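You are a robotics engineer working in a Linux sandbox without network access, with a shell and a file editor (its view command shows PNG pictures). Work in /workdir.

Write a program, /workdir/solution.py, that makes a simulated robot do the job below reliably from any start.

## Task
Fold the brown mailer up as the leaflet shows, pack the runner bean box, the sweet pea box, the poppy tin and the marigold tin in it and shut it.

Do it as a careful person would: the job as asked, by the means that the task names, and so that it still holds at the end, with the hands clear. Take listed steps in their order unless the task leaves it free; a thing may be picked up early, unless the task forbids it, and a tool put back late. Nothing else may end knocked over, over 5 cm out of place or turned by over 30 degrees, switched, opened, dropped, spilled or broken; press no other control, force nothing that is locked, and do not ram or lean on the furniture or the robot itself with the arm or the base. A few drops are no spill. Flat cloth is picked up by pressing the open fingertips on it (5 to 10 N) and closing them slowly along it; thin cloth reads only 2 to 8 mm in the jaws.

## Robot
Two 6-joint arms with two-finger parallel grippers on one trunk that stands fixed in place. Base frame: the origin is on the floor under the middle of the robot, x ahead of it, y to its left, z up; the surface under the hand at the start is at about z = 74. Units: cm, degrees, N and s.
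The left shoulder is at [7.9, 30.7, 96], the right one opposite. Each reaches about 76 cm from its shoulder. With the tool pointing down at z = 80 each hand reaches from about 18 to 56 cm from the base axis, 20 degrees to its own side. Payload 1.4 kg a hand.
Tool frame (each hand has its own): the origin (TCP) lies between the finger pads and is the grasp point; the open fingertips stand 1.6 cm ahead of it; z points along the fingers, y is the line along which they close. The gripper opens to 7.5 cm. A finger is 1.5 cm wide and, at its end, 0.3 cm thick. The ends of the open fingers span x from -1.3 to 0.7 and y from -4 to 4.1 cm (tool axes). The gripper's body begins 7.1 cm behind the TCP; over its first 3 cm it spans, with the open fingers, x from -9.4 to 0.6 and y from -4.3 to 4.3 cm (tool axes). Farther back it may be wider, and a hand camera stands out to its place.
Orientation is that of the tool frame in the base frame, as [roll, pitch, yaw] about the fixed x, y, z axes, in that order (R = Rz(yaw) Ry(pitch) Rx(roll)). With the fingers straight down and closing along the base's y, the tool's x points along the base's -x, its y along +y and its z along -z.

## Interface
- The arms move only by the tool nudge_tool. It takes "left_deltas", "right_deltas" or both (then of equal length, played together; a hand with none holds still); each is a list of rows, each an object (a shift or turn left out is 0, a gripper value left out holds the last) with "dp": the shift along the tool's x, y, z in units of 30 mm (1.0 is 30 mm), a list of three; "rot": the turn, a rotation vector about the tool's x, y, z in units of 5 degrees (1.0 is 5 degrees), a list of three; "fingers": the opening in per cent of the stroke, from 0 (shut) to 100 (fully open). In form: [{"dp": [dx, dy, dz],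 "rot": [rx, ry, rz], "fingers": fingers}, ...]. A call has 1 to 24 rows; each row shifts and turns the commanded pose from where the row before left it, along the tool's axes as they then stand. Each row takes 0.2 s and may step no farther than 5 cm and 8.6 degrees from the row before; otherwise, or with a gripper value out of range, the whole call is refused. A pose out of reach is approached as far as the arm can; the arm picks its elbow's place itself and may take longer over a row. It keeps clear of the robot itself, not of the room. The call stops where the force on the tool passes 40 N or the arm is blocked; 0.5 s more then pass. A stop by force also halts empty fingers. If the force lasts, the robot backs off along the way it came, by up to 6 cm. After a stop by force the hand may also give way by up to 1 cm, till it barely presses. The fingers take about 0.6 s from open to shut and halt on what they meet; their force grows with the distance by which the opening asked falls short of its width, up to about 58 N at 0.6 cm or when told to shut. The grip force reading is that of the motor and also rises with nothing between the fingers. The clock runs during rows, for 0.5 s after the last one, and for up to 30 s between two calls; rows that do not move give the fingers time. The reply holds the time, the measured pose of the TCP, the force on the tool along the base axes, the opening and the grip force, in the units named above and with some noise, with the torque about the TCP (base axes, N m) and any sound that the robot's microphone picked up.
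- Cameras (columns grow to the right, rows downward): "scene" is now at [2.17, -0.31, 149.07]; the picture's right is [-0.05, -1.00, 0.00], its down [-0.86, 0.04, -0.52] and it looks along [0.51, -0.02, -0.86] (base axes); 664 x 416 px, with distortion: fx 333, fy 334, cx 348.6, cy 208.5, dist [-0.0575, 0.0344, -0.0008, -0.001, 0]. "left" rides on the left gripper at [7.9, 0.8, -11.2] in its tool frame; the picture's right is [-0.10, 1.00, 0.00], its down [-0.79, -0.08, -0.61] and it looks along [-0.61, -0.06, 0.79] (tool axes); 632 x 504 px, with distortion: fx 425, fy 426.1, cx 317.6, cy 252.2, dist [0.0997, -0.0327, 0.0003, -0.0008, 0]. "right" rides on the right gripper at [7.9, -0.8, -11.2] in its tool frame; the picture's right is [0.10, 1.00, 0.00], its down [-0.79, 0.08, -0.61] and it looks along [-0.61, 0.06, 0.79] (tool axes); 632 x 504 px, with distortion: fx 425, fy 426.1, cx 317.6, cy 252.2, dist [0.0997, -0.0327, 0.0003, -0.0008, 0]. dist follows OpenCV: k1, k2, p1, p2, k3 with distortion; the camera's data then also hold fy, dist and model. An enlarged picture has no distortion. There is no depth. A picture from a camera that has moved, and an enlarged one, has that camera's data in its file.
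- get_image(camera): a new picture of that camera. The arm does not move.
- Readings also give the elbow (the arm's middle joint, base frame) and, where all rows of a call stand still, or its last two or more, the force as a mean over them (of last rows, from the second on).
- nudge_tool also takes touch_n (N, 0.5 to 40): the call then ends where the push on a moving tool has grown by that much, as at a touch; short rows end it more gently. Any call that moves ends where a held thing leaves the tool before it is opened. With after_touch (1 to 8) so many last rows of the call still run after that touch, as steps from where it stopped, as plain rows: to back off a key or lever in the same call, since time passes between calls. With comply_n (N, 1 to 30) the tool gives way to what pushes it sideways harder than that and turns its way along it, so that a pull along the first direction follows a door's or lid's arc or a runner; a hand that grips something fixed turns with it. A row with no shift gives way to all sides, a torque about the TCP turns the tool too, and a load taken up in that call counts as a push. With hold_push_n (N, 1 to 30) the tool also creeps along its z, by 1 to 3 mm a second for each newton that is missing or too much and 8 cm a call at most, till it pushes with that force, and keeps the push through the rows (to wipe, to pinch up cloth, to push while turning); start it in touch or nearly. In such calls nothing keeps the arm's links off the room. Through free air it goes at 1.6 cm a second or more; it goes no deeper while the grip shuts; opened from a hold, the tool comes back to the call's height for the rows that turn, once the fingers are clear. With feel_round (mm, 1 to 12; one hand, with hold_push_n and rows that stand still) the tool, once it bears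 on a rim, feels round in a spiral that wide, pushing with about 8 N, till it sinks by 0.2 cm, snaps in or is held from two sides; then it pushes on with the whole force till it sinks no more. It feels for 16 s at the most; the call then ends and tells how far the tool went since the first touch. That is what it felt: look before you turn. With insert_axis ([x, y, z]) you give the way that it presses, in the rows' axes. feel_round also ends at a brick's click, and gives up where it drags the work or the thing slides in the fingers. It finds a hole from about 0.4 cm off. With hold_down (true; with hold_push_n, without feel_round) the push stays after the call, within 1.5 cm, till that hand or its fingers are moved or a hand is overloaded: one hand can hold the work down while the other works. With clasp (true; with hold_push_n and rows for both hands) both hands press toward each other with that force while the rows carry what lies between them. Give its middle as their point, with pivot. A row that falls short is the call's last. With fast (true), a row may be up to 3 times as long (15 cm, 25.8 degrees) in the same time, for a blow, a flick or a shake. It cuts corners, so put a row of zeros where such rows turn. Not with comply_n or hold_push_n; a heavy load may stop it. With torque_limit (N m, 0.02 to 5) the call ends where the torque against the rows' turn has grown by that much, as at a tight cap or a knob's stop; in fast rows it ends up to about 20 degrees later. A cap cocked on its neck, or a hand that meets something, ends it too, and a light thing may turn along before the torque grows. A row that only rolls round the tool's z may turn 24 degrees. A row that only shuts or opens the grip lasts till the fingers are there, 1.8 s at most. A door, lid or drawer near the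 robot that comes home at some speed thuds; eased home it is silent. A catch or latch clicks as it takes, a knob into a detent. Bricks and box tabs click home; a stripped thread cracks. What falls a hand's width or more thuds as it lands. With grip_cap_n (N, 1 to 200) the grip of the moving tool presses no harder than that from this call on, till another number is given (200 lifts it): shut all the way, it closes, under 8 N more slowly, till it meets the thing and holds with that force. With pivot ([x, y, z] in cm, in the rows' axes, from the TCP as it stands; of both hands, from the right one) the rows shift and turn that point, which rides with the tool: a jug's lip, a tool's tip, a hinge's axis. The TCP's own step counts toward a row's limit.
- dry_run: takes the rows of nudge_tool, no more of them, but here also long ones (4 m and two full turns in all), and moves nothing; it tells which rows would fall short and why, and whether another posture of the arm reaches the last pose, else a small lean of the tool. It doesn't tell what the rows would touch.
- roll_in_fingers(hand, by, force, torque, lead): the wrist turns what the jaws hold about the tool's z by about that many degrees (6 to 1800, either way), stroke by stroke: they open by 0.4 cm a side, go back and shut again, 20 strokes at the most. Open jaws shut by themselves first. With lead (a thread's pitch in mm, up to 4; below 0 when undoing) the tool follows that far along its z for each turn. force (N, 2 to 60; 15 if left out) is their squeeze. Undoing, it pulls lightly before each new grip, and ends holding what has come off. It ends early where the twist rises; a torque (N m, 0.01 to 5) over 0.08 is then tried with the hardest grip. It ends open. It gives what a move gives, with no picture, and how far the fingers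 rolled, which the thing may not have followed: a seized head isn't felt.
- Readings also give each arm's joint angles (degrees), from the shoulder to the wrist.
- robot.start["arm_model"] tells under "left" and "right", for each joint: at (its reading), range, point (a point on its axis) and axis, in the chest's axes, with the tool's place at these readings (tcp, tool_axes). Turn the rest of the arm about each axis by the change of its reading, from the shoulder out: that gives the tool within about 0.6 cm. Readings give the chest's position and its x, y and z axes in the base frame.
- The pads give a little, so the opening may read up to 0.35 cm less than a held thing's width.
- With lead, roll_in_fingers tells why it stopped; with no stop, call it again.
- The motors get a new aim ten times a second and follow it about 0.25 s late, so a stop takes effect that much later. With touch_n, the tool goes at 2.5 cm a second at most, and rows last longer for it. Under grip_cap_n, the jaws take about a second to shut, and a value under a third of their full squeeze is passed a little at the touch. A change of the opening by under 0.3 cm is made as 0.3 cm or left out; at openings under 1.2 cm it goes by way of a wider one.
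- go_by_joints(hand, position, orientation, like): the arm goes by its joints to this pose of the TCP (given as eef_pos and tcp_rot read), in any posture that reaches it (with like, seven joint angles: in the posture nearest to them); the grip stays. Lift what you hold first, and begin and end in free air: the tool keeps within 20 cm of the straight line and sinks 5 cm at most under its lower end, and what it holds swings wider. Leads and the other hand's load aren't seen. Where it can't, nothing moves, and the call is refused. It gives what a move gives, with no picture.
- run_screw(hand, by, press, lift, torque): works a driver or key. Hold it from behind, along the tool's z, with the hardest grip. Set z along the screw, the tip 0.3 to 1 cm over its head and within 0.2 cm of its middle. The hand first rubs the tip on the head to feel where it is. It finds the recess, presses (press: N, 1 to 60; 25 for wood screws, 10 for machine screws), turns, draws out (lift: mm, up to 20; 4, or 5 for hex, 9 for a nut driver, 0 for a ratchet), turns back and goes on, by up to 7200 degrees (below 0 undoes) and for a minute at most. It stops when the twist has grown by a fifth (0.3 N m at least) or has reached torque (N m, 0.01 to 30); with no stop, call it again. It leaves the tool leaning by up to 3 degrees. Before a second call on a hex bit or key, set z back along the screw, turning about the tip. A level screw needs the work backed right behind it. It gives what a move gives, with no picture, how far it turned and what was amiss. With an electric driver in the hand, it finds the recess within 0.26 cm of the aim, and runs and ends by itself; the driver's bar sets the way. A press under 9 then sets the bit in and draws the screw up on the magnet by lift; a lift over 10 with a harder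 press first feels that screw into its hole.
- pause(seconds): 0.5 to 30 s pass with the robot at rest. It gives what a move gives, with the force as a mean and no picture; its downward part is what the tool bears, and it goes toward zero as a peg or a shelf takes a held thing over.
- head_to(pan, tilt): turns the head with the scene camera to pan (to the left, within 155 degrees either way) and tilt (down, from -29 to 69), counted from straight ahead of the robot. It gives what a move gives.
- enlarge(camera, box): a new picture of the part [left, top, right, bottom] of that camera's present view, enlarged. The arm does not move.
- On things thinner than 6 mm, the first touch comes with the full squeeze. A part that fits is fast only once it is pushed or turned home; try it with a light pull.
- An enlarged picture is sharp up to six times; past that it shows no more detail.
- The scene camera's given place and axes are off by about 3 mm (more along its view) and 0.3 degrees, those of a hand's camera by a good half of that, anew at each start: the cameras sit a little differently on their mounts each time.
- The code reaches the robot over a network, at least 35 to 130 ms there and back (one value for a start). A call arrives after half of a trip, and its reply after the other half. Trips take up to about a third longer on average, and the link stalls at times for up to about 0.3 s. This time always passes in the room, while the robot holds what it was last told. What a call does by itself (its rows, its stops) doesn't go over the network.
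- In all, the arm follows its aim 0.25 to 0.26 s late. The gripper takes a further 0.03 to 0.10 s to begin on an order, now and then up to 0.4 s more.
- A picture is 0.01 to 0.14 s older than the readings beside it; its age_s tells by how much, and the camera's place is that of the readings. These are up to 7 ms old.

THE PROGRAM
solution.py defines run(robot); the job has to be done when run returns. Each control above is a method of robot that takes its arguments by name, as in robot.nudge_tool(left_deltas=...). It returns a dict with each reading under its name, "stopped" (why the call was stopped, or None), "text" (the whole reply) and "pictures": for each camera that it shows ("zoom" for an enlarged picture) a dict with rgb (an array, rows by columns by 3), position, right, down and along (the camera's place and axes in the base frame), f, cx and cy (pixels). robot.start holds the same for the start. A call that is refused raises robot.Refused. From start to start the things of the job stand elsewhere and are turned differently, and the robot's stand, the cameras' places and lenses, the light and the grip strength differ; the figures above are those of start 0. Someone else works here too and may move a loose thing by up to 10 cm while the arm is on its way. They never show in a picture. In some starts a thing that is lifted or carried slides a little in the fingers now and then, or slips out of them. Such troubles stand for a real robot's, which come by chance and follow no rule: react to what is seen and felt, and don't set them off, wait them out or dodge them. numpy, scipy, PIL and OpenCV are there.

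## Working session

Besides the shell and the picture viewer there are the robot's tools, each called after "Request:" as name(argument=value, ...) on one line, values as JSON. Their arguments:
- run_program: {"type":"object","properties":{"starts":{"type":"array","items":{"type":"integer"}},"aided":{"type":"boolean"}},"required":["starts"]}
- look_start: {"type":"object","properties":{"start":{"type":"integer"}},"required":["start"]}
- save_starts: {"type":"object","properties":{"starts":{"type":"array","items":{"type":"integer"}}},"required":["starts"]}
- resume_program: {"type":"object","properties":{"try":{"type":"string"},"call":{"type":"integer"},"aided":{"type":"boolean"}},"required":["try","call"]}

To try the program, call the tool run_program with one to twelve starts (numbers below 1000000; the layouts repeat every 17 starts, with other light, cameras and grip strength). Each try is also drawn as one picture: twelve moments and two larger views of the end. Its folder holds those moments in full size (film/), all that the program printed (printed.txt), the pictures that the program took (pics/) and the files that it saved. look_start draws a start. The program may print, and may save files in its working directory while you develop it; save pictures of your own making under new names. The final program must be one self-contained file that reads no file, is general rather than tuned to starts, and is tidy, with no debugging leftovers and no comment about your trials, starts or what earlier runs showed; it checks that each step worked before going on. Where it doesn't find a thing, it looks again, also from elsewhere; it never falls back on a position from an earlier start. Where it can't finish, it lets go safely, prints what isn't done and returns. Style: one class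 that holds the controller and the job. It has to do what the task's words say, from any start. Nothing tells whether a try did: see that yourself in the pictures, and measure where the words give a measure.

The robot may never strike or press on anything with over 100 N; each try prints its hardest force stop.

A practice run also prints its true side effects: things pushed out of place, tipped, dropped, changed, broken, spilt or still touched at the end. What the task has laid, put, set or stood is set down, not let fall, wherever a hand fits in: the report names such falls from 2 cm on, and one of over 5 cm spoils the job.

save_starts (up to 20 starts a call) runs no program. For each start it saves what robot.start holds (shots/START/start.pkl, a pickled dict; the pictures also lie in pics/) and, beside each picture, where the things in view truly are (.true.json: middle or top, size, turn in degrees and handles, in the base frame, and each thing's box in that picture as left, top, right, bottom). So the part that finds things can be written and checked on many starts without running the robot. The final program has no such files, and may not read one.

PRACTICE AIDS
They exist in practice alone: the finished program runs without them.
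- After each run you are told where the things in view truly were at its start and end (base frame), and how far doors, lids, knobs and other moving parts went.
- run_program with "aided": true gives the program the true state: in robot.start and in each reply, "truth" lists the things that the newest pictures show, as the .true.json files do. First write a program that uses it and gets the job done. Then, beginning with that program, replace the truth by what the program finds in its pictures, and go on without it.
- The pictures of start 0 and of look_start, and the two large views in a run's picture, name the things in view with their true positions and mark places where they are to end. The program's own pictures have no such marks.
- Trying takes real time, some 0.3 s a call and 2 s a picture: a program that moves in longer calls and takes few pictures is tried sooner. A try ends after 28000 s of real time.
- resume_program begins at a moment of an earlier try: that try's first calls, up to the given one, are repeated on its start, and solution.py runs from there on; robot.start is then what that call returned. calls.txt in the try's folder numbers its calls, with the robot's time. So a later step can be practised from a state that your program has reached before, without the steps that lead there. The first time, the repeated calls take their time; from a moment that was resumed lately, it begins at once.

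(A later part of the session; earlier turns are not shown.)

```bash
cd /workdir && cat src/d_packs.py
```

```text
    # ----- Seeing the table and the packs -----

    def survey(self):
        """Find the table's top, and the part of it that the leaflet takes."""
        picture = self.scene()
        _, table, hue = self.colours(picture)
        level = picture["rgb"].mean(2)
        white = (np.linalg.norm(hue - (0, 0.06), axis=2) < 0.13) & (level > 1.25 * np.median(level[table]))
        grid = np.dstack(np.meshgrid(np.arange(10, 110, 0.5), np.arange(-80, 80, 0.5), TABLE))

        def largest(mask):
            _, labels, stats, _ = cv2.connectedComponentsWithStats(mask.astype(np.uint8))
            if stats[1:, cv2.CC_STAT_AREA].max(initial=0) < 400:
                raise Unfinished("the table and the leaflet were not made out")
            points = grid[labels == 1 + stats[1:, cv2.CC_STAT_AREA].argmax()][:, :2]
            return cv2.convexHull(points.astype(np.float32))[:, 0].astype(float)

        pixels = project(picture, grid)
        self.top = largest(cv2.morphologyEx(sample(table, pixels), cv2.MORPH_CLOSE, np.ones((3, 3))) > 0.5)
        self.leaflet = largest((sample(white, pixels) > 0.5) & (depth_in(self.top, grid) > 3))
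        self.middle = (self.top[:, 1].min() + self.top[:, 1].max()) / 4

    def pack_mask(self, picture, name):
        apart = np.linalg.norm(self.colours(picture)[2] - PACKS[name].hue, axis=2)
        mask = (apart < 0.5 * np.linalg.norm(PACKS[name].hue - TABLE_HUE)).astype(np.uint8)
        return cv2.morphologyEx(cv2.medianBlur(mask, 3), cv2.MORPH_CLOSE, np.ones((7, 7)))

    def fit_pack(self, picture, name, share=0.6):
        """The pack of this name, if the picture shows that share of its outline on the table."""
        kind, mask = PACKS[name], self.pack_mask(picture, name)
        ways = np.array([(cos(a), sin(a)) for a in range(0, 360, 10)])
        box = np.array([*product((-0.5, 0.5), (-0.5, 0.5), (0, 1))])
        length, width, height = kind.size
        contours = cv2.findContours(mask, cv2.RETR_EXTERNAL, cv2.CHAIN_APPROX_SIMPLE)[0]
        found = []
        for contour in sorted(contours, key=lambda c: -cv2.contourArea(cv2.convexHull(c)))[:3]:
            contour = contour[:, 0].astype(float)
            ray = camera_pose(picture)[1] @ np.r_[(contour.mean(0) - (picture["cx"], picture["cy"])) / picture["f"], 1]
            distance = (TABLE + 1 - picture["position"][2]) / min(ray[2], -0.01)
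            middle = picture["position"] + distance * ray
            farthest = contour[np.argmax(contour @ ways.T, axis=0)]
            whole = in_view(picture, farthest, 1)
            # The table may go on under the stand, where the head cannot see it.
            if whole.mean() < share or depth_in(self.top, (max(middle[0], STAND_FRONT + 6), middle[1])) < -1:
                continue

            def misses(x, size):
                corners = project(picture, np.r_[x[:2], TABLE] + (box * size - box * 0.15) @ turn(Z, x[2]).T)
                miss = np.max(corners @ ways.T, axis=0) - np.sum(farthest * ways, axis=1)
                return miss[whole] * distance / picture["f"]

            for size, yaw in product((kind.size, (length, height, width), (width, height, length)), (0, 60, 120)):
                fit = least_squares(misses, np.r_[middle[:2], yaw], x_scale=(1, 1, 15), args=(size,),
                                    loss="soft_l1", f_scale=0.15, max_nfev=15)
                found.append((np.abs(fit.fun).mean() + 0.05 * (size != kind.size),
                              Pack(np.r_[fit.x[:2], TABLE], turn(Z, fit.x[2]), vec(*size))))
        miss, pack = min(found, key=lambda f: f[0], default=(1, None))
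        self.dev_set(miss=miss)
        return pack if miss < 0.3 else None

    def find_packs(self, names):
        """Look for packs on the table: where they were last seen, all over it, and with the hands' cameras."""
        known = [self.packs.pop(name).foot for name in names if name in self.packs]
        (near, right), (_, left) = self.top.min(0), self.top.max(0)
        tiles = [vec(x, y, TABLE) for x in near + vec(12, 28, 44)
                 for y in np.linspace(right + 14, left - 14, 5)]
        for place in known + tiles:
            missing = [name for name in names if name not in self.packs]
            if not missing:
                break
            picture = self.scene([place], 14)
            for name in missing:
                if pack := self.fit_pack(picture, name):
                    self.packs[name] = pack
        for (x, y, z, yaw, lean, opening), (hand, side) in product(LOOKOUTS, SIDE.items()):
            missing = [name for name in names if name not in self.packs]
            if missing:
                self.log("lookout", missing)
                axes = turn(Z, -side * yaw) @ turn(Y, -lean) @ DOWN
                self.move({hand: self.way_to(hand, vec(x, -side * y, z), axes, opening) + [(None, None)]})
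                for picture, name in product((self.hand_view(hand), self.scene()), missing):
                    if name not in self.packs and (pack := self.fit_pack(picture, name)):
                        self.packs[name] = pack
                self.park()
        return all(name in self.packs for name in names)

    # ----- Handling the packs -----

    def off_packs(self, points, but=None):
        """How far the points stay from the packs on the table."""
        return min(((np.abs((points - pack.foot) @ pack.axes) - pack.size * (0.5, 0.5, 1)).max(1).min()
                    for name, pack in self.packs.items() if name != but), default=np.inf)

    def reach(self, hand, tip, axes, guess=None, opening=0, elbow=45, holding=None):
        """Joint angles if the hand gets there with ease, clear of the stand and the things."""
        hull = tip + hand_hull(opening) @ axes.T
        wrist, ends = tip + axes @ (-4.2, 0, -18.2), self.top[:, 1]
        if not ends.min() + 5 < wrist[1] < ends.max() - 5:
            return None
        if hull[12:, 2].min() < TABLE + 1 or depth_in(self.leaflet, hull).max() > -2 or off_stand(hull).min() < 2:
            return None
        u, v, w = ((hull - self.origin) @ self.axes).T
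        at_walls = (np.abs(u) < 11) & (np.abs(v) < 6.7) & (w < 7)
        at_lid = (np.abs(u) < 14.6) & (np.abs(v - 7.5) < 2.5) & (w > 5)
        if self.off_packs(hull, holding) < 0.8 or self.locked and np.any(at_walls | at_lid):
            return None
        angles, margin = self.inverse(hand, tip - axes @ TIP, axes, guess)
        bend = angles[3] - self.errors[hand][3]
        return angles if margin > 7 and angles[2] > elbow and bend < WRIST_BEND else None

    def holds_at(self, grasp, foot, heading, name):
        """The waypoint at which a grasp holds a pack that lies there; None if out of reach."""
        point = Waypoint(foot + heading @ grasp.tip, heading @ grasp.axes)
        free = all(self.reach(grasp.hand, tip, point.axes, None, 7.5, 35, name) is not None
                   for tip in (point.tip, hover(point)))
        return point if free else None

    def plan_grasp(self, name, pack, for_packing):
        """The plainest grasp of a flat pack that has not failed there, and its heading in the pack's axes."""
        if pack.size[2] > 3:
            return None
        plans = []
        for hand, quarter, lean, twist, tilt, end in product(
                HANDS, range(4), (-42, -30, -15, 0, 15, 30, 42), (0, -12, 12), (0, -9, 9), (0, 1, -1)):
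            length, width = np.roll(pack.size[:2], quarter)
            plain = lean == 30 and not (quarter % 2 or tilt or end)
            if width + abs(twist) / 12 < 6.5 and (plain or not for_packing):
                cost = (abs(lean - 30) / 12 + abs(twist) / 5 + abs(tilt) / 3 + 2 * (quarter % 2) + 3 * abs(end)
                        + np.clip(pack.foot[1] * SIDE[hand] / 4, 0, 9))
                back = end * (length / 2 - 1.6) or 0.5
                plans.append((cost, hand, 90 * quarter + twist, lean, tilt, back, width))
        for _, hand, heading, lean, tilt, back, width in sorted(plans):
            axes = turn(X, tilt) @ turn(Y, -lean) @ DOWN
            lowest = np.min(hand_hull(width)[:12] @ axes[2])
            grasp = Grasp(hand, vec(-back, 0, 0.15 * pack.size[2] - lowest), axes, width)
            point = self.holds_at(grasp, pack.foot, pack.axes @ turn(Z, heading), name)
            if point and not any(np.linalg.norm(point.tip - failed.tip) < 1
                                 and np.allclose(point.axes, failed.axes, atol=0.08) for failed in self.failed_grasps):
                self.dev_set(plan=(hand[0], heading, lean, tilt, round(back, 1)))
                return grasp, heading
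        return None

    def take(self, name, grasp, heading):
        """Look at a pack from close by and grip it. False if it is not where it was, or not held."""
        hand, pack = grasp.hand, self.packs[name]
        point = self.holds_at(grasp, pack.foot, pack.axes @ turn(Z, heading), name)
        self.failed_grasps.append(point)
        if not self.move({hand: self.way_to(hand, hover(point), point.axes, 7.5) + [(None, None)]}):
            return False
        seen = self.fit_pack(self.hand_view(hand), name, 0.4)
        if seen is None or np.any(seen.size != pack.size):
            self.log("not seen", name, self.miss)
            return False
        spin = wrap(turn_of(pack.axes.T @ seen.axes)[2], 180)
        self.log("take", name, self.plan, (seen.foot - pack.foot)[:2].round(1), round(spin))
        if np.linalg.norm(seen.foot - pack.foot) > 2 or abs(spin) > 10:
            return False
        axes = pack.axes @ turn(Z, heading + spin)
        point = Waypoint(seen.foot + axes @ grasp.tip, axes @ grasp.axes)
        if not self.move({hand: [(hover(point), point.axes), point]}, step=1.5, touch_n=18):
            return False
        self.move({hand: [(None, None, 0)]}, grip_cap_n=GENTLE_GRIP)
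        self.log("gap", self.gap(hand), self.reply[hand + "_gripper_force"], self.lag(hand).round(1))
        if self.holding(grasp):
            self.failed_grasps.clear()
        return self.holding(grasp)

    def holding(self, grasp):
        return abs(self.gap(grasp.hand) - grasp.width) < 0.6

    def set_down(self, grasp, way):
        """Carry the held pack along the waypoints and let go of it; if stopped, lower it where it is."""
        hand, last = grasp.hand, way[-1]
        carried = (self.move({hand: way[:-1]}, step=3, swing=7, carrying=True) and self.holding(grasp)
                   and self.move({hand: [last, last._replace(push=-2 * Z)]}, step=1, carrying=True))
        self.log("set down", carried, self.gap(hand), self.lag(hand).round(1))
        if self.holding(grasp) and not carried:
            tip = self.aim[hand].tip
            self.move({hand: [(np.r_[tip[:2], TABLE + grasp.tip[2]], None)]}, step=1, carrying=True, touch_n=15)
        wide = grasp.width + 0.8
        self.move({hand: [self.aim[hand]._replace(opening=wide)] * 3}, grip_cap_n=200)

    def draw_back(self, hand, distance=9):
        tip, axes = self.aim[hand][:2]
        self.move({hand: [(tip + distance * unit(Z - axes[:, 2]), None)]}, step=3)

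    def rake(self, name):
        """Hook a finger over a pack's far edge and draw it nearer, or topple it if it stands on edge."""
        pack = self.packs[name]
        hand = HANDS[int(pack.foot[1] < 0)]
        away = unit((pack.foot - self.chain[hand]["point"][0]) * (1, 1, 0))
        if pack.size[2] > 3:
            away = pack.axes[:, 1] * np.sign(pack.axes[:, 1] @ away)
        local = np.round(pack.axes.T @ away, 3)
        edge = np.sign(local) * (pack.size / 2) * np.where(np.abs(local) > 0.7, 1, -0.7)
        edge = pack.foot + pack.axes @ edge + pack.size[2] * Z
        for lean, roll in product((30, 40, 50, 58), (1, -1)):
            axes = frame(sin(lean) * away - cos(lean) * Z, roll * np.cross(Z, away))
            tip = edge + axes[:, 2] + 0.4 * Z
            if self.reach(hand, tip + Z, axes, None, 0, 33, name) is not None:
                self.log("rake", lean, roll)
                if self.move({hand: self.way_to(hand, tip + 5 * (Z - away), axes, 0) + [(tip + 1.2 * Z, None)]}):
                    self.move({hand: [(tip - k * away, None, 0, -1.5 * Z) for k in (0, 8)]}, step=1)
                return self.draw_back(hand, 6)
        raise Unfinished(f"the {name} is out of reach")

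    def draw_out(self, name):
        """Press a fingertip on a pack that lies at the foot of the stand, and drag it out."""
        pack = self.packs[name]
        tip = vec(max(pack.foot[0], STAND_FRONT + 0.3), pack.foot[1], TABLE + pack.size[2])
        for hand, lean, roll in product(HANDS[::1 if tip[1] > 0 else -1], (50, 40, 30), (1, -1)):
            axes = frame(-sin(lean) * X - cos(lean) * Z, roll * Y)
            if all(self.reach(hand, tip + k * X, axes, None, 0, 33, name) is not None for k in (0, 11)):
                self.log("draw out", hand, lean, roll, pack.foot[:2].round(1))
                self.move({hand: [(None, None, 0)] * 3})
                if self.move({hand: self.way_to(hand, tip + (8, 0, 3), axes, 0) + [(tip + 0.8 * Z, None)]}):
                    self.move({hand: [(tip + k * X, None, 0, -5 * Z) for k in (0, 11)]}, step=1)
                self.move({hand: [(self.aim[hand].tip + way, None) for way in ((0, 0, 0.5), (5, 0, 3))]})
                return
        raise Unfinished(f"the {name} is out of reach")

    def in_the_way(self, name):
        pack = self.packs[name]
        return abs(pack.foot[1] - self.middle) < (22 if self.locked else 39) or not self.plan_grasp(name, pack, True)

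    def spare_place(self, name, grasp, heading):
        """Where, beside the work, this grasp can lay a pack so that it is easily taken again."""
        pack, shoulder = self.packs[name], self.chain[grasp.hand]["point"][0]
        blank = self.card_points()
        places = []
        for x, aside in product(range(30, 62, 2), range(41, 52, 2)):
            foot = vec(x, self.middle - SIDE[grasp.hand] * aside, TABLE)
            others = [np.linalg.norm(foot - other.foot) - 12.5 for other in self.packs.values() if other is not pack]
            room = min(np.linalg.norm(blank - foot, axis=1).min() - 7, depth_in(self.top, foot) - 6, *others)
            if room > 0:
                cost = abs(x - 39) / 4 - min(aside, 43) / 2 - min(room, 1.5)
                places.append((cost, np.degrees(np.arctan2(*(foot - shoulder)[1::-1])), tuple(foot)))
        for (_, bearing, foot), swing in product(sorted(places), (0, -30, 30, -60, 60, -90, 90)):
            axes = turn(Z, bearing + swing)
            laid = Pack(vec(*foot), axes @ turn(Z, -90 * round(heading / 90)), pack.size)
            point = self.holds_at(grasp, laid.foot, axes, name)
            if point and self.plan_grasp(name, laid, True):
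                return laid, point
        raise Unfinished(f"there is no room for the {name}")

    def clear_table(self):
        """Lay the packs beside the work, ready to be taken."""
        for _ in range(20):
            self.park()
            if not self.find_packs([name for name in PACKS if name not in self.packed]):
                raise Unfinished("not all the packs were found")
            waiting = [name for name in self.packs if self.in_the_way(name)]
            if not waiting:
                return
            plans = {name: self.plan_grasp(name, self.packs[name], False) for name in waiting}
            name = max(waiting, key=lambda n: (bool(plans[n]), abs(self.packs[n].foot[1])))
            if not plans[name]:
                (self.draw_out if self.packs[name].foot[0] < STAND_FRONT + 7 else self.rake)(name)
                continue
            grasp, heading = plans[name]
            laid, point = self.spare_place(name, grasp, heading)
            self.log("stage", name, self.packs[name].foot[:2].round(), laid.foot[:2])
            if self.take(name, grasp, heading):
                hand, lift = grasp.hand, 3.2 * Z
                self.move({hand: [(self.aim[hand].tip + lift, None)]}, step=1.5, carrying=True)
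                self.set_down(grasp, self.way_to(hand, point.tip + lift, point.axes) + [point])
                self.packs[name] = laid
            self.move({grasp.hand: [(None, None, 7.5)] * 2}, grip_cap_n=200)
            self.draw_back(grasp.hand)
        raise Unfinished("the packs could not be laid aside")
```

```bash
cd /workdir && cat src/a_head.py
```

```text
"""Fold a roll-end mailer, pack four seed packs in it and shut it.

Lengths are in cm and angles in degrees. The mailer's own axes are u (along its
length), v (from the front wall to the lid) and w (up from the table).
"""
import re
from collections import namedtuple
from contextlib import suppress
from itertools import permutations, product

import cv2
import numpy as np
from scipy.ndimage import map_coordinates
from scipy.optimize import least_squares
from scipy.spatial import KDTree
from scipy.spatial.transform import Rotation

X, Y, Z = np.eye(3)
DOWN = np.diag([-1.0, 1.0, -1.0])
HANDS = ("left", "right")
OTHER = {"left": "right", "right": "left"}
SIDE = {"left": -1, "right": 1}  # sign of u on each hand's side of the mailer
TABLE = 74.0
STAND_FRONT = 15.4  # of the block that carries the arms, 6 to 16 cm over the table
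CARD = 0.28  # thickness
HEAD_VIEWS = [dict(pan=pan, tilt=tilt) for pan, tilt in ((0, 62), (12, 58), (-12, 58), (0, 67))]
# Poses (x, y, z, yaw, lean, opening) from which the left hand's camera sees under the stand and
# behind things. The right hand's are their mirror images.
LOOKOUTS = [(24, -2, 82.5, -135, 42, 0), (28, 28, 82.5, 90, 30, 0),
            *product((30, 44), (42, 22, 2), (102,), (0,), (35,), (7.5,))]

TIP = np.array([-0.25, 0.0, 1.6])  # end of the shut fingers, in tool axes
JOINTS = [0, 1, 3, 4, 5, 6]
LINK_MASS = np.array([0.6, 1.45, 1.0, 0.45, 0.35, 1.0])
# Errors of an arm: joint zeros, mount, camera seat and sag per N m.
ERROR_MEAN = np.r_[np.zeros(18), 0.05, 0.03, 0.2, 0.35]
ERROR_SPREAD = np.r_[0.7, 0.7, 0.7, 3, 3, 3, [0.8] * 6, [0.17] * 6, 0.02, 0.03, 0.07, 0.15]
WRIST_PLAY = np.array([0, 0, 0, 0.15, 0.1, 0])
WRIST_BEND, ELBOW_BEND = 82, 38  # the most and the least that is asked of them
EASY_POSTURE = np.array([0.0, 40, 90, 30, 90, 0])
GENTLE_GRIP = 9  # N
STIFFNESS = np.array([70, 70, 70, 11, 9, 8])  # of the joints, N m per radian
# Balls (x, y, z from the fingertips, radius) that cover one finger, and the rest of the hand.
FINGER_BALLS = np.array([(0, 0, -0.8, 1.0), (-0.8, 0.3, -2.8, 1.9), (-2, 0.7, -5.5, 2.8), (-6, 0.7, -7.5, 2.6)])
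HAND_BALLS = np.array([*product((-1.3, -7), (-2.5, 2.5), (-10,), (3,)), (-4.2, 0, -14, 3.6),
                       (-4.2, 0, -18, 3.6), (4, 0, -14, 1.5), (9, 0, -14, 2.6)])

HALF_BLANK = [
    (0, -10.38), (0.55, -10.53), (0.95, -10.92), (1.1, -11.45), (9.82, -11.45), (9.82, -11.27),
    (12.53, -11.05), (15, -9.66), (15, -6.35), (14.62, -5.96), (15.92, -5.82), (15.92, -5.4),
    (22.16, -5.08), (22.16, 5.08), (15.92, 5.4), (15.92, 5.82), (14.62, 5.96), (15, 6.38),
    (15, 9.73), (12.53, 11.09), (9.82, 11.27), (9.82, 11.5), (8.98, 11.5), (8.98, 11.7),
    (9.98, 11.92), (10.97, 12.48), (11.97, 13.47), (12.96, 14.85), (13.82, 16.39), (13.82, 20.1),
    (8.98, 21.8), (8.98, 22.49), (8.47, 22.49), (8.47, 25.5), (8.2, 26.5), (7.25, 27.4),
    (6.25, 27.68), (0, 27.68)]
OUTLINE = np.array(HALF_BLANK + [(-u, v) for u, v in HALF_BLANK[-2:0:-1]])
SLOTS = [np.array([(9.2, 1.78), (9.2, 4.16), (9.65, 4.16), (9.65, 1.78)])[::a * b] * (a, b)
         for a in (1, -1) for b in (1, -1)]
# Inside corners of the outline where a fingertip can stand, and the way that each opens.
NOTCHES = [(np.array([side * u, v, 0]), np.array([side * a, b, 0])) for side in (1, -1)
           for u, v, a, b in ((11.4, 11.9, 0.96, 0.28), (15.6, 6.4, 0.7, 0.7),
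                              (15.6, -6.4, 0.7, -0.7), (9.1, 22.7, 0.7, 0.7))] + [(-10.9 * Y, -Y)]
HUB = np.array([0, 5.5, 0])  # the middle of the whole blank
TABLE_HUE = np.array([-0.24, 0.22])  # log(R/G), log(G/B)

# Each panel's parent, a point on its crease, the way that it extends from there, and its
# corners in the flat blank. Of those in the middle only the half at +u is listed.
MIDDLE_PANELS = {
    "floor": (None, None, None, [(10.08, -5.65), (10.08, 5.65)]),
    "front": ("floor", (0, -5.65), (0, -1), [(9.82, -11.45), (9.82, -5.65)]),
    "back": ("floor", (0, 5.65), (0, 1), [(9.82, 5.65), (9.82, 11.46)]),
    "lid": ("back", (0, 11.46), (0, 1), [(8.98, 11.46), (8.98, 22.46)]),
    "flap": ("lid", (0, 22.46), (0, 1),
             [(8.47, 22.46), (8.47, 25.5), (8.2, 26.5), (7.25, 27.4), (6.25, 27.68)])}
SIDE_PANELS = {
    "front ear": ("front", (9.75, 0), (1, 0), [(9.75, -11.27), (12.53, -11.05), (15, -9.66),
                                              (15, -6.35), (14.62, -5.96), (9.75, -5.96)]),
    "back ear": ("back", (9.75, 0), (1, 0), [(9.75, 5.96), (14.62, 5.96), (15, 6.38),
                                            (15, 9.73), (12.53, 11.09), (9.75, 11.27)]),
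    "wing": ("lid", (8.95, 0), (1, 0), [(8.95, 11.7), (9.98, 11.92), (10.97, 12.48), (11.97, 13.47),
                                       (12.96, 14.85), (13.82, 16.39), (13.82, 20.1), (8.95, 21.8)]),
    "outer": ("floor", (10.08, 0), (1, 0), [(10.08, -5.82), (15.9, -5.82), (15.9, 5.82), (10.08, 5.82)]),
    "top": ("outer", (15.9, 0), (1, 0), [(15.9, -5.4), (16.57, -5.37), (16.57, 5.37), (15.9, 5.4)]),
    "inner": ("top", (16.57, 0), (1, 0), [(16.57, -5.37), (22.16, -5.08), (22.16, 5.08), (16.57, 5.37)])}
Panel = namedtuple("Panel", "parent crease way corners")
PANELS = {name: Panel(parent, crease, way, np.array(half + [(-u, v) for u, v in half[::-1]]))
          for name, (parent, crease, way, half) in MIDDLE_PANELS.items()}
PANELS.update({
    f"{hand} {name}": Panel(parent if parent in MIDDLE_PANELS else f"{hand} {parent}",
                            (side * crease[0], 0), (side, 0), np.array(corners[::side]) * (side, 1))
    for hand, side in SIDE.items() for name, (parent, crease, _, corners) in SIDE_PANELS.items()})

# Where the mailer stands, and how far each panel is folded (for the floor: tipped).
State = namedtuple("State", "origin axes angles")
FOLD_RANGE = {"floor": (0, 30), "front": (0, 96), "back": (0, 96), "lid": (-35, 95), "flap": (-35, 100),
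              "ear": (-35, 120), "wing": (-35, 120), "outer": (0, 95), "top": (0, 110), "inner": (0, 115)}
LOCKED_SIDE = {"outer": 90, "top": 86, "inner": 93, "front ear": 90, "back ear": 90}

Kind = namedtuple("Kind", "size hue")
PACKS = {"runner bean box": Kind((8.5, 5.2, 2.0), (-0.54, 0.51)),
         "sweet pea box": Kind((7.5, 4.8, 1.8), (0.37, -0.62)),
         "poppy tin": Kind((6.2, 4.2, 1.7), (1.05, 0.1)),
         "marigold tin": Kind((6.2, 4.2, 1.7), (0.55, 0.8))}
# A pack as it lies: the middle of its underside, its axes, and its size along them.
Pack = namedtuple("Pack", "foot axes size")
# A hand's hold on a pack: the fingertips' place and axes in the pack's axes, and its width there.
Grasp = namedtuple("Grasp", "hand tip axes width")

# Where the fingertips are to be, how far open, and the force (N) that they are to exert.
Waypoint = namedtuple("Waypoint", "tip axes opening push", defaults=(None, None, np.zeros(3)))


class Unfinished(Exception):
    """A step of the job could not be done."""


class Interrupted(Unfinished):
    """A try at a step went wrong on the way; after a new look it may be made again."""


def vec(*values):
    return np.array(values, float)


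def unit(v):
    return np.asarray(v, float) / np.linalg.norm(v)


def sin(degrees):
    return np.sin(np.radians(degrees))


def cos(degrees):
    return np.cos(np.radians(degrees))


def wrap(degrees, period=360):
    return (degrees + period / 2) % period - period / 2


def turn(axis, degrees=1.0):
    """Rotation matrix about a unit axis, or for a rotation vector in degrees."""
    return cv2.Rodrigues(np.radians(np.asarray(axis, float) * degrees))[0]


def turn_of(matrix):
    """Rotation vector, in degrees."""
    return Rotation.from_matrix(matrix).as_rotvec(degrees=True)


def frame(z, x):
    """Tool axes with the fingers along z and the camera's side toward x."""
    z = unit(z)
    x = unit(x - np.dot(x, z) * z)
    return np.column_stack([x, np.cross(z, x), z])


def locked_side(hand):
    """The angles that are fixed once the walls on this hand's side are locked."""
    return {"front": 89, "back": 89.5, **{f"{hand} {part}": angle for part, angle in LOCKED_SIDE.items()}}


def folded(angles):
    """For each panel, the rotation and shift that take it from the flat blank to its place."""
    tipped = turn(X, -angles.get("floor", 0))  # about the back crease
    poses = {"floor": (tipped, CARD / 2 * Z + 5.65 * (Y - tipped[:, 1]))}
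    for name, (parent, crease, way, _) in PANELS.items():
        if parent:
            rotation, shift = poses[parent]
            bent = rotation @ turn((way[1], -way[0], 0), angles.get(name, 0))
            poses[name] = bent, shift + (rotation - bent)[:, :2] @ crease
    return poses


def panel_points(corners, gap=1.5):
    """Points that cover a panel."""
    grid = np.array([*product(*map(np.arange, corners.min(0), corners.max(0), (gap, gap)))])
    return np.vstack([corners, along_edges(corners, gap)[0].reshape(-1, 2), grid[depth_in(corners, grid) > 0.5]])


def camera_pose(picture):
    return picture["position"], np.column_stack([picture[k] for k in ("right", "down", "along")])


def posed(picture, position, axes):
    return dict(picture, position=position, right=axes[:, 0], down=axes[:, 1], along=axes[:, 2])


def project(picture, points):
    """Pixels of points; those far outside the view come out negative."""
    d = np.asarray(points, float) - picture["position"]
    depth = d @ picture["along"]
    ahead = depth > 0.55 * np.linalg.norm(d, axis=-1)
    depth = np.where(ahead, depth, 1.0)
    x, y = d @ picture["right"] / depth, d @ picture["down"] / depth
    if "dist" in picture:
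        k1, k2, p1, p2, k3 = picture["dist"]
        r2 = x * x + y * y
        gain = 1 + r2 * (k1 + r2 * (k2 + r2 * k3))
        x, y = (x * gain + 2 * p1 * x * y + p2 * (r2 + 2 * x * x),
                y * gain + 2 * p2 * x * y + p1 * (r2 + 2 * y * y))
    pixels = np.stack([picture["f"] * x + picture["cx"],
                       picture.get("fy", picture["f"]) * y + picture["cy"]], -1)
    return np.where(ahead[..., None], pixels, -99.0)


def in_view(picture, pixels, border=0):
    height, width = picture["rgb"].shape[:2]
    return np.all((pixels > border) & (pixels < vec(width, height) - 1 - border), axis=-1)


def sample(image, pixels):
    """Values of an image on a grid of pixels."""
    pixels = pixels.astype(np.float32)
    return cv2.remap(np.asarray(image, np.float32), pixels[..., 0], pixels[..., 1], cv2.INTER_LINEAR)


def depth_in(polygon, points):
    """How far points lie inside a convex counter-clockwise polygon; negative outside."""
    edges = np.roll(polygon, -1, 0) - polygon
    inward = edges[:, ::-1] * (-1, 1) / np.linalg.norm(edges, axis=1)[:, None]
    return np.min(np.asarray(points)[..., :2] @ inward.T - np.sum(polygon * inward, axis=1), axis=-1)


def hand_hull(opening):
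    """Outermost points of the fingers, the gripper's body and the camera, from the fingertips."""
    fingers = [(x, side * (opening / 2 + thick), z) for side in (-1, 1)
               for z, thick, back in ((0, 0.3, -0.6), (-2.6, 0.9, -2.8), (-5.6, 2.3, -5.8))
               for x in (back, 0.85)]
    return np.array(fingers + [*product((-9.2, -4, 0.9), (-4.3, 0, 4.3), (-8.7,)),
                               *product((10.6,), (-2, 2), (-12.3, -15.5))])


def off_stand(points):
    """How far points lie from the block that carries the arms."""
    return np.hypot(np.maximum(points[:, 0] - STAND_FRONT, 0), np.maximum(np.abs(points[:, 2] - 85) - 5.5, 0))


def hover(point):
    """Where the fingertips wait, a little short of a waypoint."""
    return point.tip - 4 * point.axes[:, 2] + 1.2 * Z


def along_edges(polygon, gap=0.4):
    """Points along a counter-clockwise polygon, and the outward normals there."""
    points, normals = [], []
    for a, b in zip(polygon, np.roll(polygon, -1, 0)):
        length = np.linalg.norm(b - a)
        count = int(length / gap + 0.2)
        for k in range(count):
            points.append(a + (b - a) * (k + 0.5) / count)
            normals.append(vec(b[1] - a[1], a[0] - b[0]) / length)
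    return np.array(points), np.array(normals)


def blank_model():
    """A map of the panels in the flat blank (10 cells a cm), their corners, and points on their edges.

    A corner is (panel, u, v, w). An edge point has its direction too, and 1 if it is a cut edge.
    """
    cells, corners, edges = np.full((600, 600), 255, np.uint8), [], []
    for k, panel in enumerate(PANELS.values()):
        cv2.fillConvexPoly(cells, np.round(10 * panel.corners + 300).astype(np.int32), k)
        corners += [(k, *corner, w) for corner in panel.corners for w in (-CARD / 2, CARD / 2)]
        for point, normal in zip(*along_edges(panel.corners, 0.7)):
            cut = all(depth_in(other.corners, point + 0.08 * normal) < 0 for other in PANELS.values())
            if cut or normal @ (panel.way or (0, 0)) < -0.999:
                edges.append((k, *point, 0, -normal[1], normal[0], 0, cut))
    edges += [(0, *point, 0, -normal[1], normal[0], 0, 1)
              for slot in SLOTS for point, normal in zip(*along_edges(slot, 0.55))]
    return cells, np.array(corners), np.array(edges)


PANEL_MAP, CORNERS, EDGES = blank_model()


def panel_poses(state):
    """Rotations and shifts that take the panels from the flat blank into the room."""
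    rotations, shifts = map(np.array, zip(*folded(state.angles).values()))
    return state.axes @ rotations, state.origin + shifts @ state.axes.T


def placed(poses, points):
    """Points of the flat blank, each with its panel's number in front, in the room."""
    panels = points[:, 0].astype(int)
    return np.einsum("nij,nj->ni", poses[0][panels], points[:, 1:4]) + poses[1][panels]


def silhouette(picture, poses):
    pixels = np.round(16 * project(picture, placed(poses, CORNERS))).astype(np.int32)
    shape = np.zeros(picture["rgb"].shape[:2], np.uint8)
    for corners in np.split(pixels, 1 + np.flatnonzero(np.diff(CORNERS[:, 0]))):
        cv2.fillConvexPoly(shape, cv2.convexHull(corners), 1, shift=4)
    return shape


def in_sight(picture, poses, points):
    """Which points no panel hides from the camera."""
    rotations, shifts = poses
    eye = np.einsum("ki,kij->kj", picture["position"] - shifts, rotations)[:, None]
    local = (points - shifts[:, None]) @ rotations
    part = local[..., 2] / (local[..., 2] - eye[..., 2])
    cells = np.clip(10 * (local + part[..., None] * (eye - local)) + 300.5, 0, 599).astype(int)
    crossed = PANEL_MAP[cells[..., 1], cells[..., 0]] == np.arange(len(eye))[:, None]
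    return ~np.any(crossed & (part > 0.004), axis=0)


def crowding(places, x, y, size, weight):
    """How many edges lie on one another at each edge point of a picture; they share their credit."""
    i, j = KDTree(places).query_pairs(0.75, output_type="ndarray").T
    i, j = np.r_[i, j], np.r_[j, i]
    dx, dy = (places[i] - places[j]).T
    near = (np.maximum(1 - np.abs(dx * x[i] + dy * y[i]) / 0.7, 0)
            * np.maximum(1 - np.abs(dx * y[i] - dy * x[i]) / 0.4, 0))
    return np.maximum((size + np.bincount(i, near * size[j], len(size))) / (0.7 * weight), 1)


def likeness(picture, evidence):
    """A function that tells how well a state of the mailer fits a picture's colours and edges."""
    level = cv2.GaussianBlur(np.log(picture["rgb"][..., 0].astype(np.float32) + 12), (0, 0), 0.8)
    dy, dx = np.gradient(level)
    slopes = cv2.GaussianBlur(np.dstack([dy * dy, -2 * dx * dy, dx * dx]), (0, 0), 1.3)
    scale = picture["f"] / 80  # pixels to a cm
    onward = EDGES[:, :4] + np.pad(0.35 * EDGES[:, 4:7], ((0, 0), (1, 0)))
    contrast, weight = np.where(EDGES[:, 7], [[0.06], [1.0]], [[0.025], [0.4]])

    def score(state):
        poses = panel_poses(state)
        shape, points = silhouette(picture, poses), placed(poses, EDGES)
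        pixels = project(picture, points)
        seen = in_sight(picture, poses, points) & in_view(picture, pixels)
        edges = 0
        if seen.any():
            pixels, ways = pixels[seen], (project(picture, placed(poses, onward)) - pixels)[seen]
            length = np.linalg.norm(ways, axis=1) + 1e-6
            x, y = ways.T / length
            energy = np.abs(np.sum(sample(slopes, pixels[None])[0] * np.c_[x * x, x * y, y * y], axis=1))
            size = 2 * length / scale * weight[seen]
            credit = energy / (energy + contrast[seen] ** 2) - 0.3
            edges = size / crowding(pixels / scale, x, y, size, weight[seen]) @ credit
        return cv2.mean(evidence, shape)[0] * cv2.countNonZero(shape) / scale ** 2 + edges

    return score
```

```bash
cd /workdir && cat src/b_motion.py; cat dev/e52.py dev/e51.py dev/b.sh
```

```text
class MailerJob:
    """The controller of the two arms, and the job."""

    def __init__(self, robot):
        self.robot = robot
        self.reply = robot.start
        self.chain, self.camera_seat = {}, {}
        for hand in HANDS:
            model = robot.start["arm_model"][hand]
            chest = np.array(robot.start["chest position"])
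            self.chain[hand] = dict(
                at=np.array(model["at"])[JOINTS], range=np.array(model["range"])[JOINTS],
                point=np.array(model["point"])[JOINTS] + chest,
                axis=np.array([unit(model["axis"][j]) for j in JOINTS]),
                tcp=model["tcp"] + chest,
                axes=Rotation.from_matrix(np.transpose(model["tool_axes"])).as_matrix())
            tcp, axes = self.reading(hand)
            position, view = camera_pose(robot.start["pictures"][hand])
            self.camera_seat[hand] = axes.T @ (position - tcp), axes.T @ view
        self.lens = {hand: robot.start["pictures"][hand] for hand in HANDS}
        self.errors = {hand: ERROR_MEAN.copy() for hand in HANDS}
        self.command = {hand: self.reading(hand) for hand in HANDS}
        self.aim = {hand: Waypoint(*self.tip(hand)) for hand in HANDS}
        self.astray = False  # whether a cut move has left the commanded poses unknown
        self.clicks = 0
        self.scene_fix = np.zeros(3), np.eye(3)
        self.origin, self.axes, self.angles = None, None, dict.fromkeys(PANELS, 0.0)
        self.seen = None  # the mailer's state at the last look
        self.locked = []  # the hands on whose sides the walls are locked
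        self.overview, self.top, self.leaflet = None, None, None
        self.middle = 0.0  # y of the place where the work is done
        self.packs = {}  # those on the table
        self.packed = {}  # those in the mailer: u of the middle, w of the top
        self.failed_grasps = []  # waypoints, since a pack was last held

    # ----- Kinematics -----

    def forward(self, hand, angles):
        """TCP, tool axes, and the joints' points and axes, by the nominal model."""
        chain = self.chain[hand]
        rotation, shift = np.eye(3), np.zeros(3)
        points, axes = [], []
        for point, axis, angle in zip(chain["point"], chain["axis"], angles - chain["at"]):
            points.append(rotation @ point + shift)
            axes.append(rotation @ axis)
            rotation = rotation @ turn(axis, angle)
            shift = points[-1] - rotation @ point
        return (rotation @ chain["tcp"] + shift, rotation @ chain["axes"],
                np.array(points), np.array(axes))

    def inverse(self, hand, tcp, axes, guess=None):
        """Joint angles for a pose, and by how many degrees they stay within their ranges."""
        chain = self.chain[hand]
        angles = EASY_POSTURE if guess is None else guess
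        for _ in range(40):
            now, now_axes, points, joint_axes = self.forward(hand, angles)
            miss = np.r_[tcp - now, 15 * cv2.Rodrigues(axes @ now_axes.T)[0].ravel()]
            if np.linalg.norm(miss) < 0.01:
                low, high = chain["range"].T
                return angles, min(np.min(angles - low), np.min(high - angles))
            jacobian = np.vstack([np.cross(joint_axes, now - points).T, 15 * joint_axes.T])
            step = np.degrees(np.linalg.solve(jacobian.T @ jacobian + (0.3 + miss @ miss) * np.eye(6),
                                              jacobian.T @ miss))
            angles = angles + step * min(1, 25 / np.abs(step).max())
            angles[2] = max(angles[2], 1)
        return angles, -10 * np.linalg.norm(miss)

    def gravity_torques(self, hand, angles):
        tcp, axes, points, joint_axes = self.forward(hand, angles)
        centres = np.vstack([points[0], (points[1:4] + points[2:5]) / 2,
                             tcp + axes @ (-4.4, 0, -16.6), tcp + axes @ (-4, 0, -8.5)])
        moments = [LINK_MASS[j:] @ (centres[j:] - points[j]) for j in range(6)]
        return 0.0981 * np.sum(np.cross(moments, -Z) * joint_axes, axis=1)

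    def true_pose(self, hand, angles, errors=None, torques=None):
        """Where the TCP truly is at these joint readings."""
        errors = self.errors[hand] if errors is None else errors
        torques = self.gravity_torques(hand, angles) if torques is None else torques
        sag = np.r_[0, errors[18:], 0] * torques + WRIST_PLAY * np.tanh(torques / 0.05)
        tcp, axes, points, _ = self.forward(hand, angles + errors[:6] + sag)
        mount = turn(errors[9:12])
        return points[0] + errors[6:9] + mount @ (tcp - points[0]), mount @ axes

    def true_camera(self, hand, tcp, axes, errors=None):
        errors = self.errors[hand] if errors is None else errors
        position, view = self.camera_seat[hand]
        return tcp + axes @ (position + errors[12:15]), axes @ turn(errors[15:18]) @ view

    def reading(self, hand):
        return (np.array(self.reply[hand + "_eef_pos"]),
                Rotation.from_euler("xyz", self.reply[hand + "_tcp_rot"], degrees=True).as_matrix())

    def joints(self, hand, pose=None):
        """Joint angles at a pose as it is read (the present one by default)."""
        guess = np.array(self.reply[hand + "_joint angles"])[JOINTS]
        return self.inverse(hand, *(pose or self.reading(hand)), guess)[0]

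    def tip(self, hand, pose=None):
        """True place of the fingertips' middle, and the true tool axes."""
        tcp, axes = self.true_pose(hand, self.joints(hand, pose))
        return tcp + axes @ TIP, axes

    def jacobian(self, hand, angles):
        """How the tip moves with the joints, in m per radian."""
        tcp, axes, points, joint_axes = self.forward(hand, angles)
        return np.cross(joint_axes, tcp + axes @ TIP - points).T / 100

    def order_for(self, hand, tip, axes, push, angles):
        """The pose to command so that the tip truly gets there and pushes with that force.

        Where the wrist would bend or the elbow stretch too far, the hand leans as much as it must,
        and where the commanded pose would meet the stand, it pushes less.
        """
        for _ in range(15):
            read, read_axes, _, joint_axes = self.forward(hand, angles)
            tcp, true_axes = self.true_pose(hand, angles)
            order = tip - axes @ TIP + read - tcp, read_axes @ true_axes.T @ axes
            before, solved = angles, self.inverse(hand, *order, angles)[0]
            if solved[2] > ELBOW_BEND / 2:
                angles = solved
            lean = (0.6 * (solved[3] - np.clip(solved[3], -WRIST_BEND, WRIST_BEND))
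                    + 0.12 * max(ELBOW_BEND - solved[2], 0))
            if abs(lean) > 0.4:
                axes = turn(joint_axes[3], -np.clip(lean, -4, 4)) @ axes
            elif np.abs(angles - before).max() < 1:
                break
        if push.any():
            give = np.degrees(push @ self.jacobian(hand, angles) / STIFFNESS)
            limits = self.chain[hand]["range"] + (1.5, -1.5)
            for part in np.linspace(1, 0.3, 15):
                order = self.forward(hand, np.clip(angles + part * give, *limits.T))[:2]
                if off_stand(order[0] + (hand_hull(0) + TIP) @ order[1].T).min() > 0.6:
                    break
        return order, angles

    # ----- Motion -----

    def rows_through(self, ways, step, swing):
        """Cut the hands' waypoints into rows that they play together, slowing down toward the table."""
        rows = {hand: [] for hand in ways}
        last = {hand: self.aim[hand] for hand in ways}
        for k in range(max(len(way) for way in ways.values())):
            legs, count = {}, 1
            for hand, way in ways.items():
                start, goal = last[hand], Waypoint(*way[min(k, len(way) - 1)])
                last[hand] = goal = goal._replace(
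                    tip=start.tip if goal.tip is None else np.array(goal.tip, float),
                    axes=start.axes if goal.axes is None else goal.axes)
                spin = turn_of(start.axes.T @ goal.axes)
                legs[hand] = start, goal, spin
                count = max(count, int(np.linalg.norm(goal.tip - start.tip) / step + 0.999),
                            int(np.linalg.norm(goal.push - start.push) / 3 + 0.999),
                            int(np.linalg.norm(spin) / swing + 0.999))
            part = 0
            while part < 1:
                stride = 1 / count
                for start, goal, _ in legs.values():
                    sink = max(start.tip[2] - goal.tip[2], 1e-6)
                    stride = min(stride, max(0.4 * (start.tip[2] - part * sink - TABLE), 0.6) / sink)
                part = part + stride if part + stride < 0.999 else 1
                for hand, (start, goal, spin) in legs.items():
                    opening = goal.opening
                    if opening is not None and start.opening is not None:
                        opening = start.opening + part * (opening - start.opening)
                    rows[hand].append(Waypoint(
                        start.tip + part * (goal.tip - start.tip), start.axes @ turn(spin, part),
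                        opening, start.push + part * (goal.push - start.push)))
        return rows

    def move(self, ways, step=4.0, swing=8.0, carrying=False, **options):
        """Play waypoints for one hand or both. False if the move was cut short.

        Card that snaps away from the fingers stops a call; unless carrying, the move goes on.
        """
        rows = self.rows_through(ways, step, swing)
        total = len(next(iter(rows.values())))
        for first in range(0, total, 24):
            deltas = {hand + "_deltas": self.deltas(hand, rows[hand][first:first + 24])
                      for hand in rows}
            self.reply = self.robot.nudge_tool(**deltas, **options)
            self.trace(deltas)
            text = self.reply["text"]
            self.clicks += "".join(re.findall("heard:.*", text)).count("click")
            if self.reply["stopped"] or "out of reach" in text:
                aims, self.astray = dict(self.aim), True
                for hand in HANDS:
                    self.command[hand] = self.reading(hand)
                    self.aim[hand] = Waypoint(*self.tip(hand))
                slipped = re.search(r"row (\d+).*held thing left", text)
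                if carrying or not slipped:
                    return False
                done = first + int(slipped[1]) - 1
                rest = {hand: rows[hand][done:] if hand in rows else [aims[hand]] for hand in HANDS}
                return self.move(rest, step, swing, **options)
        return True

    def go(self, ways, **options):
        """A move that has to run to its end."""
        if not self.move(ways, **options):
            raise Interrupted("a move was cut short")

    def deltas(self, hand, rows):
        """The rows as steps from the commanded pose."""
        angles, steps = self.joints(hand, self.command[hand]), []
        for row in rows:
            (last, last_axes), aim = self.command[hand], self.aim[hand]
            shift, spin = np.zeros(3), np.zeros(3)
            if not all(np.allclose(row[k], aim[k]) for k in (0, 1, 3)):
                (order, axes), angles = self.order_for(hand, row.tip, row.axes, row.push, angles)
                shift, spin = last_axes.T @ (order - last), turn_of(last_axes.T @ axes)
                shift *= min(1, 4.9 / max(np.linalg.norm(shift), 1e-9))
                spin *= min(1, 8.5 / max(np.linalg.norm(spin), 1e-9))
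            steps.append({"dp": (shift / 3).tolist(), "rot": (spin / 5).tolist()})
            if row.opening is not None:
                steps[-1]["fingers"] = float(np.clip(row.opening / 7.5 * 100, 0, 100))
            self.command[hand] = last + last_axes @ shift, last_axes @ turn(spin)
            self.aim[hand] = row if row.opening is not None else row._replace(opening=aim.opening)
        return steps

    def lag(self, hand):
        """How far the tip stays from its aim: the push that it gives, as by a spring."""
        return self.tip(hand)[0] - self.aim[hand][0]

    def gap(self, hand):
        return self.reply[hand + "_finger_gap"]

    def arm_balls(self, hand, angles, opening):
        """Centres and radii of balls that cover the hand, the wrist and the forearm."""
        tcp, axes, points, _ = self.forward(hand, angles + self.errors[hand][:6])
        finger = FINGER_BALLS + (0, opening / 2, 0, 0)
        balls = np.vstack([finger, finger * (1, -1, 1, 1), HAND_BALLS])
        centres = tcp + (balls[:, :3] + TIP) @ axes.T
        motor = points[4] + 0.6 * (points[4] - tcp - axes @ (-4.4, 0, -16.6))
        return (np.vstack([centres, motor, (motor + points[3]) / 2, np.linspace(points[3], points[2], 6)[:3]]),
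                np.r_[balls[:, 3], 4, 4.2, 4.2, 4.2, 4.2])

    def card_points(self):
        """Points that cover the mailer as it now stands."""
        return self.origin + np.vstack([panel_points(PANELS[name].corners) @ rotation[:, :2].T + shift
                                        for name, (rotation, shift) in folded(self.angles).items()]) @ self.axes.T

    def obstacles(self, hand):
        """Points on the mailer, on the packs and round the other arm."""
        points = [self.card_points()] + [pack.foot + pack.size * (a, b, 1) @ pack.axes.T
                                         for pack in self.packs.values() for a, b in product((-0.5, 0, 0.5), repeat=2)]
        other = OTHER[hand]
        centres, radii = self.arm_balls(other, self.joints(other), self.gap(other))
        points += [centres + (radii[:, None] + 1) * way for way in (X, -X, Y, -Y, Z, -Z)]
        return KDTree(np.vstack(points))

    def clearance(self, hand, angles, opening, obstacles):
        """How far the arm stays from the things, the table, the stand and what is beside the table."""
        centres, radii = self.arm_balls(hand, angles, opening)
        _, y, z = centres.T
        distances = (obstacles.query(centres)[0], z - TABLE, 1 - depth_in(self.leaflet, centres), off_stand(centres),
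                     6 + y - self.top[:, 1].min(), 6 + self.top[:, 1].max() - y)
        return np.min(distances - radii)

    def route(self, hand, first, last, opening):
        """Joint angles on a way between two postures that gives the obstacles a wide berth."""
        def leg(a, b):
            return np.linspace(a, b, int(np.abs((b - a) * (1.5, 1.5, 1.5, 1, 1, 0.7)).max() / 7) + 2)[1:]

        if self.origin is None:
            return leg(first, last)
        obstacles, rng = self.obstacles(hand), np.random.default_rng(0)
        ends = [self.clearance(hand, angles, opening, obstacles) for angles in (first, last)]
        low, high = (self.chain[hand]["range"] + (8, -8)).T
        best, least = None, np.inf
        for spread in np.r_[0, np.linspace(3, 22, 250)]:
            via = first + rng.uniform(0.15, 0.85, 6 if spread else 1) * (last - first)
            via = np.clip(via + spread * rng.normal(size=6), low, high)
            path = np.vstack([leg(first, via), leg(via, last)])
            cost = 0.01 * len(path)
            for k, angles in enumerate(path[:-1]):
                wanted = min(3.5, ends[0] + 0.5 * k, ends[1] + 0.5 * (len(path) - 2 - k))
                cost += max(wanted - self.clearance(hand, angles, opening, obstacles), 0) ** 2
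                if cost > least:
                    break
            if cost < least:
                best, least = path, cost
                if cost < 0.01 * len(path) + 0.1:
                    break
        self.dev_route(hand, spread, best, least, ends)
        return best

    def way_to(self, hand, tip, axes, opening=None):
        """Waypoints that take a free hand to a pose by its joints, never below both its ends."""
        last = self.order_for(hand, tip, axes, np.zeros(3), EASY_POSTURE)[1]
        path = self.route(hand, self.joints(hand, self.command[hand]), last, max(self.gap(hand), opening or 0))
        floor, way = min(self.aim[hand].tip[2], tip[2]), []
        for angles in path[:-1]:
            tcp, turned = self.true_pose(hand, angles)
            way.append(Waypoint(np.maximum(tcp + turned @ TIP, (-np.inf, -np.inf, floor)), turned, opening))
        return way + [Waypoint(tip, axes, opening)]

    def park(self):
        """Draw the hands up and take them out of the scene camera's view."""
        places = {hand: vec(26, -46 * SIDE[hand], 96) for hand in HANDS}
        for _ in range(3):
            ways = {hand: [(np.r_[aim.tip[:2], TABLE + 7], None)]
                    for hand, aim in self.aim.items() if aim.tip[2] < TABLE + 5}
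            if ways:
                self.move(ways)
            ways = {hand: self.way_to(hand, place, DOWN) for hand, place in places.items()
                    if np.linalg.norm(self.aim[hand].tip - place) > 2}
            if not ways or self.move(ways, step=4.8):
                break
            self.let_go()
        for hand in HANDS if self.astray else ():
            with suppress(self.robot.Refused):
                self.reply = self.robot.go_by_joints(
                    hand=hand, position=(places[hand] + Z).tolist(), orientation=[180, 0, 180])
                self.command[hand] = places[hand] + Z, DOWN
                self.aim[hand] = Waypoint(*self.tip(hand, self.command[hand]))
        self.astray = False

    def let_go(self):
        """Open the fingers that hold something, and draw both hands back the way that they point."""
        ways = {}
        for hand in HANDS:
            (tip, axes), gap = self.tip(hand), self.gap(hand)
            opening = 0 if gap < 0.1 else 2.5 if gap < 0.6 else 7.5
            ways[hand] = [(tip, axes, opening)] * 3 + [(tip - 9 * axes[:, 2] + Z, axes)]
        self.move(ways, step=1.5, grip_cap_n=200)

    def at(self, u, v, w=0.0):
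        """A point given in the mailer's axes."""
        return self.origin + self.axes @ vec(u, v, w)

@guarded
def run(robot):
    j=MailerJob.load(robot,'102_start234/prep'); j.reply=robot.start; j.astray=True; j.park()
    def find():
        j.find_packs(list(PACKS)); p=j.packs.get('marigold tin'); j.log('found',p and (p.foot[:2].round(1),round(turn_of(p.axes)[2]),round(j.miss,2)),j.truth['marigold tin']['centre'],j.truth['marigold tin']['yaw'])
    find(); j.draw_out('marigold tin'); j.park(); find()
    # push it deep under the stand
    for goal in (vec(14.7,-30,0),vec(14.7,-40,0),vec(15.5,-18,0)):
        p=j.packs['marigold tin']; axes=frame(-sin(50)*X-cos(50)*Z,(Y if goal[1]<-20 else -Y)); tip=p.foot+vec(1,0,1.7); end=np.r_[goal[:2]+(1,0),tip[2]]
        j.move({'right':j.way_to('right',tip+7*X+4*Z,axes,0)+[(tip+Z,None)]})
        j.move({'right':[(t,None,0,-5*Z) for t in (tip,vec(tip[0],end[1],tip[2]),end)]},step=1); j.move({'right':[(end+.8*Z,None),(end+10*X+3*Z,None)]},step=1.5); j.park()
        find(); j.draw_out('marigold tin'); j.park(); find()
    j.clear_table(); j.save('clear')
@guarded
def run(robot):
    j=MailerJob.fresh(robot); j.prepare(); j.save('prep')
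    j.clear_table(); j.save('clear')
#!/bin/bash
cd /workdir; cat src/[a-y]_*.py src/z_dev.py dev/x1.py "$@" > solution.py; python3 -m py_compile solution.py && python3 -c "exec(open('solution.py').read())"
```

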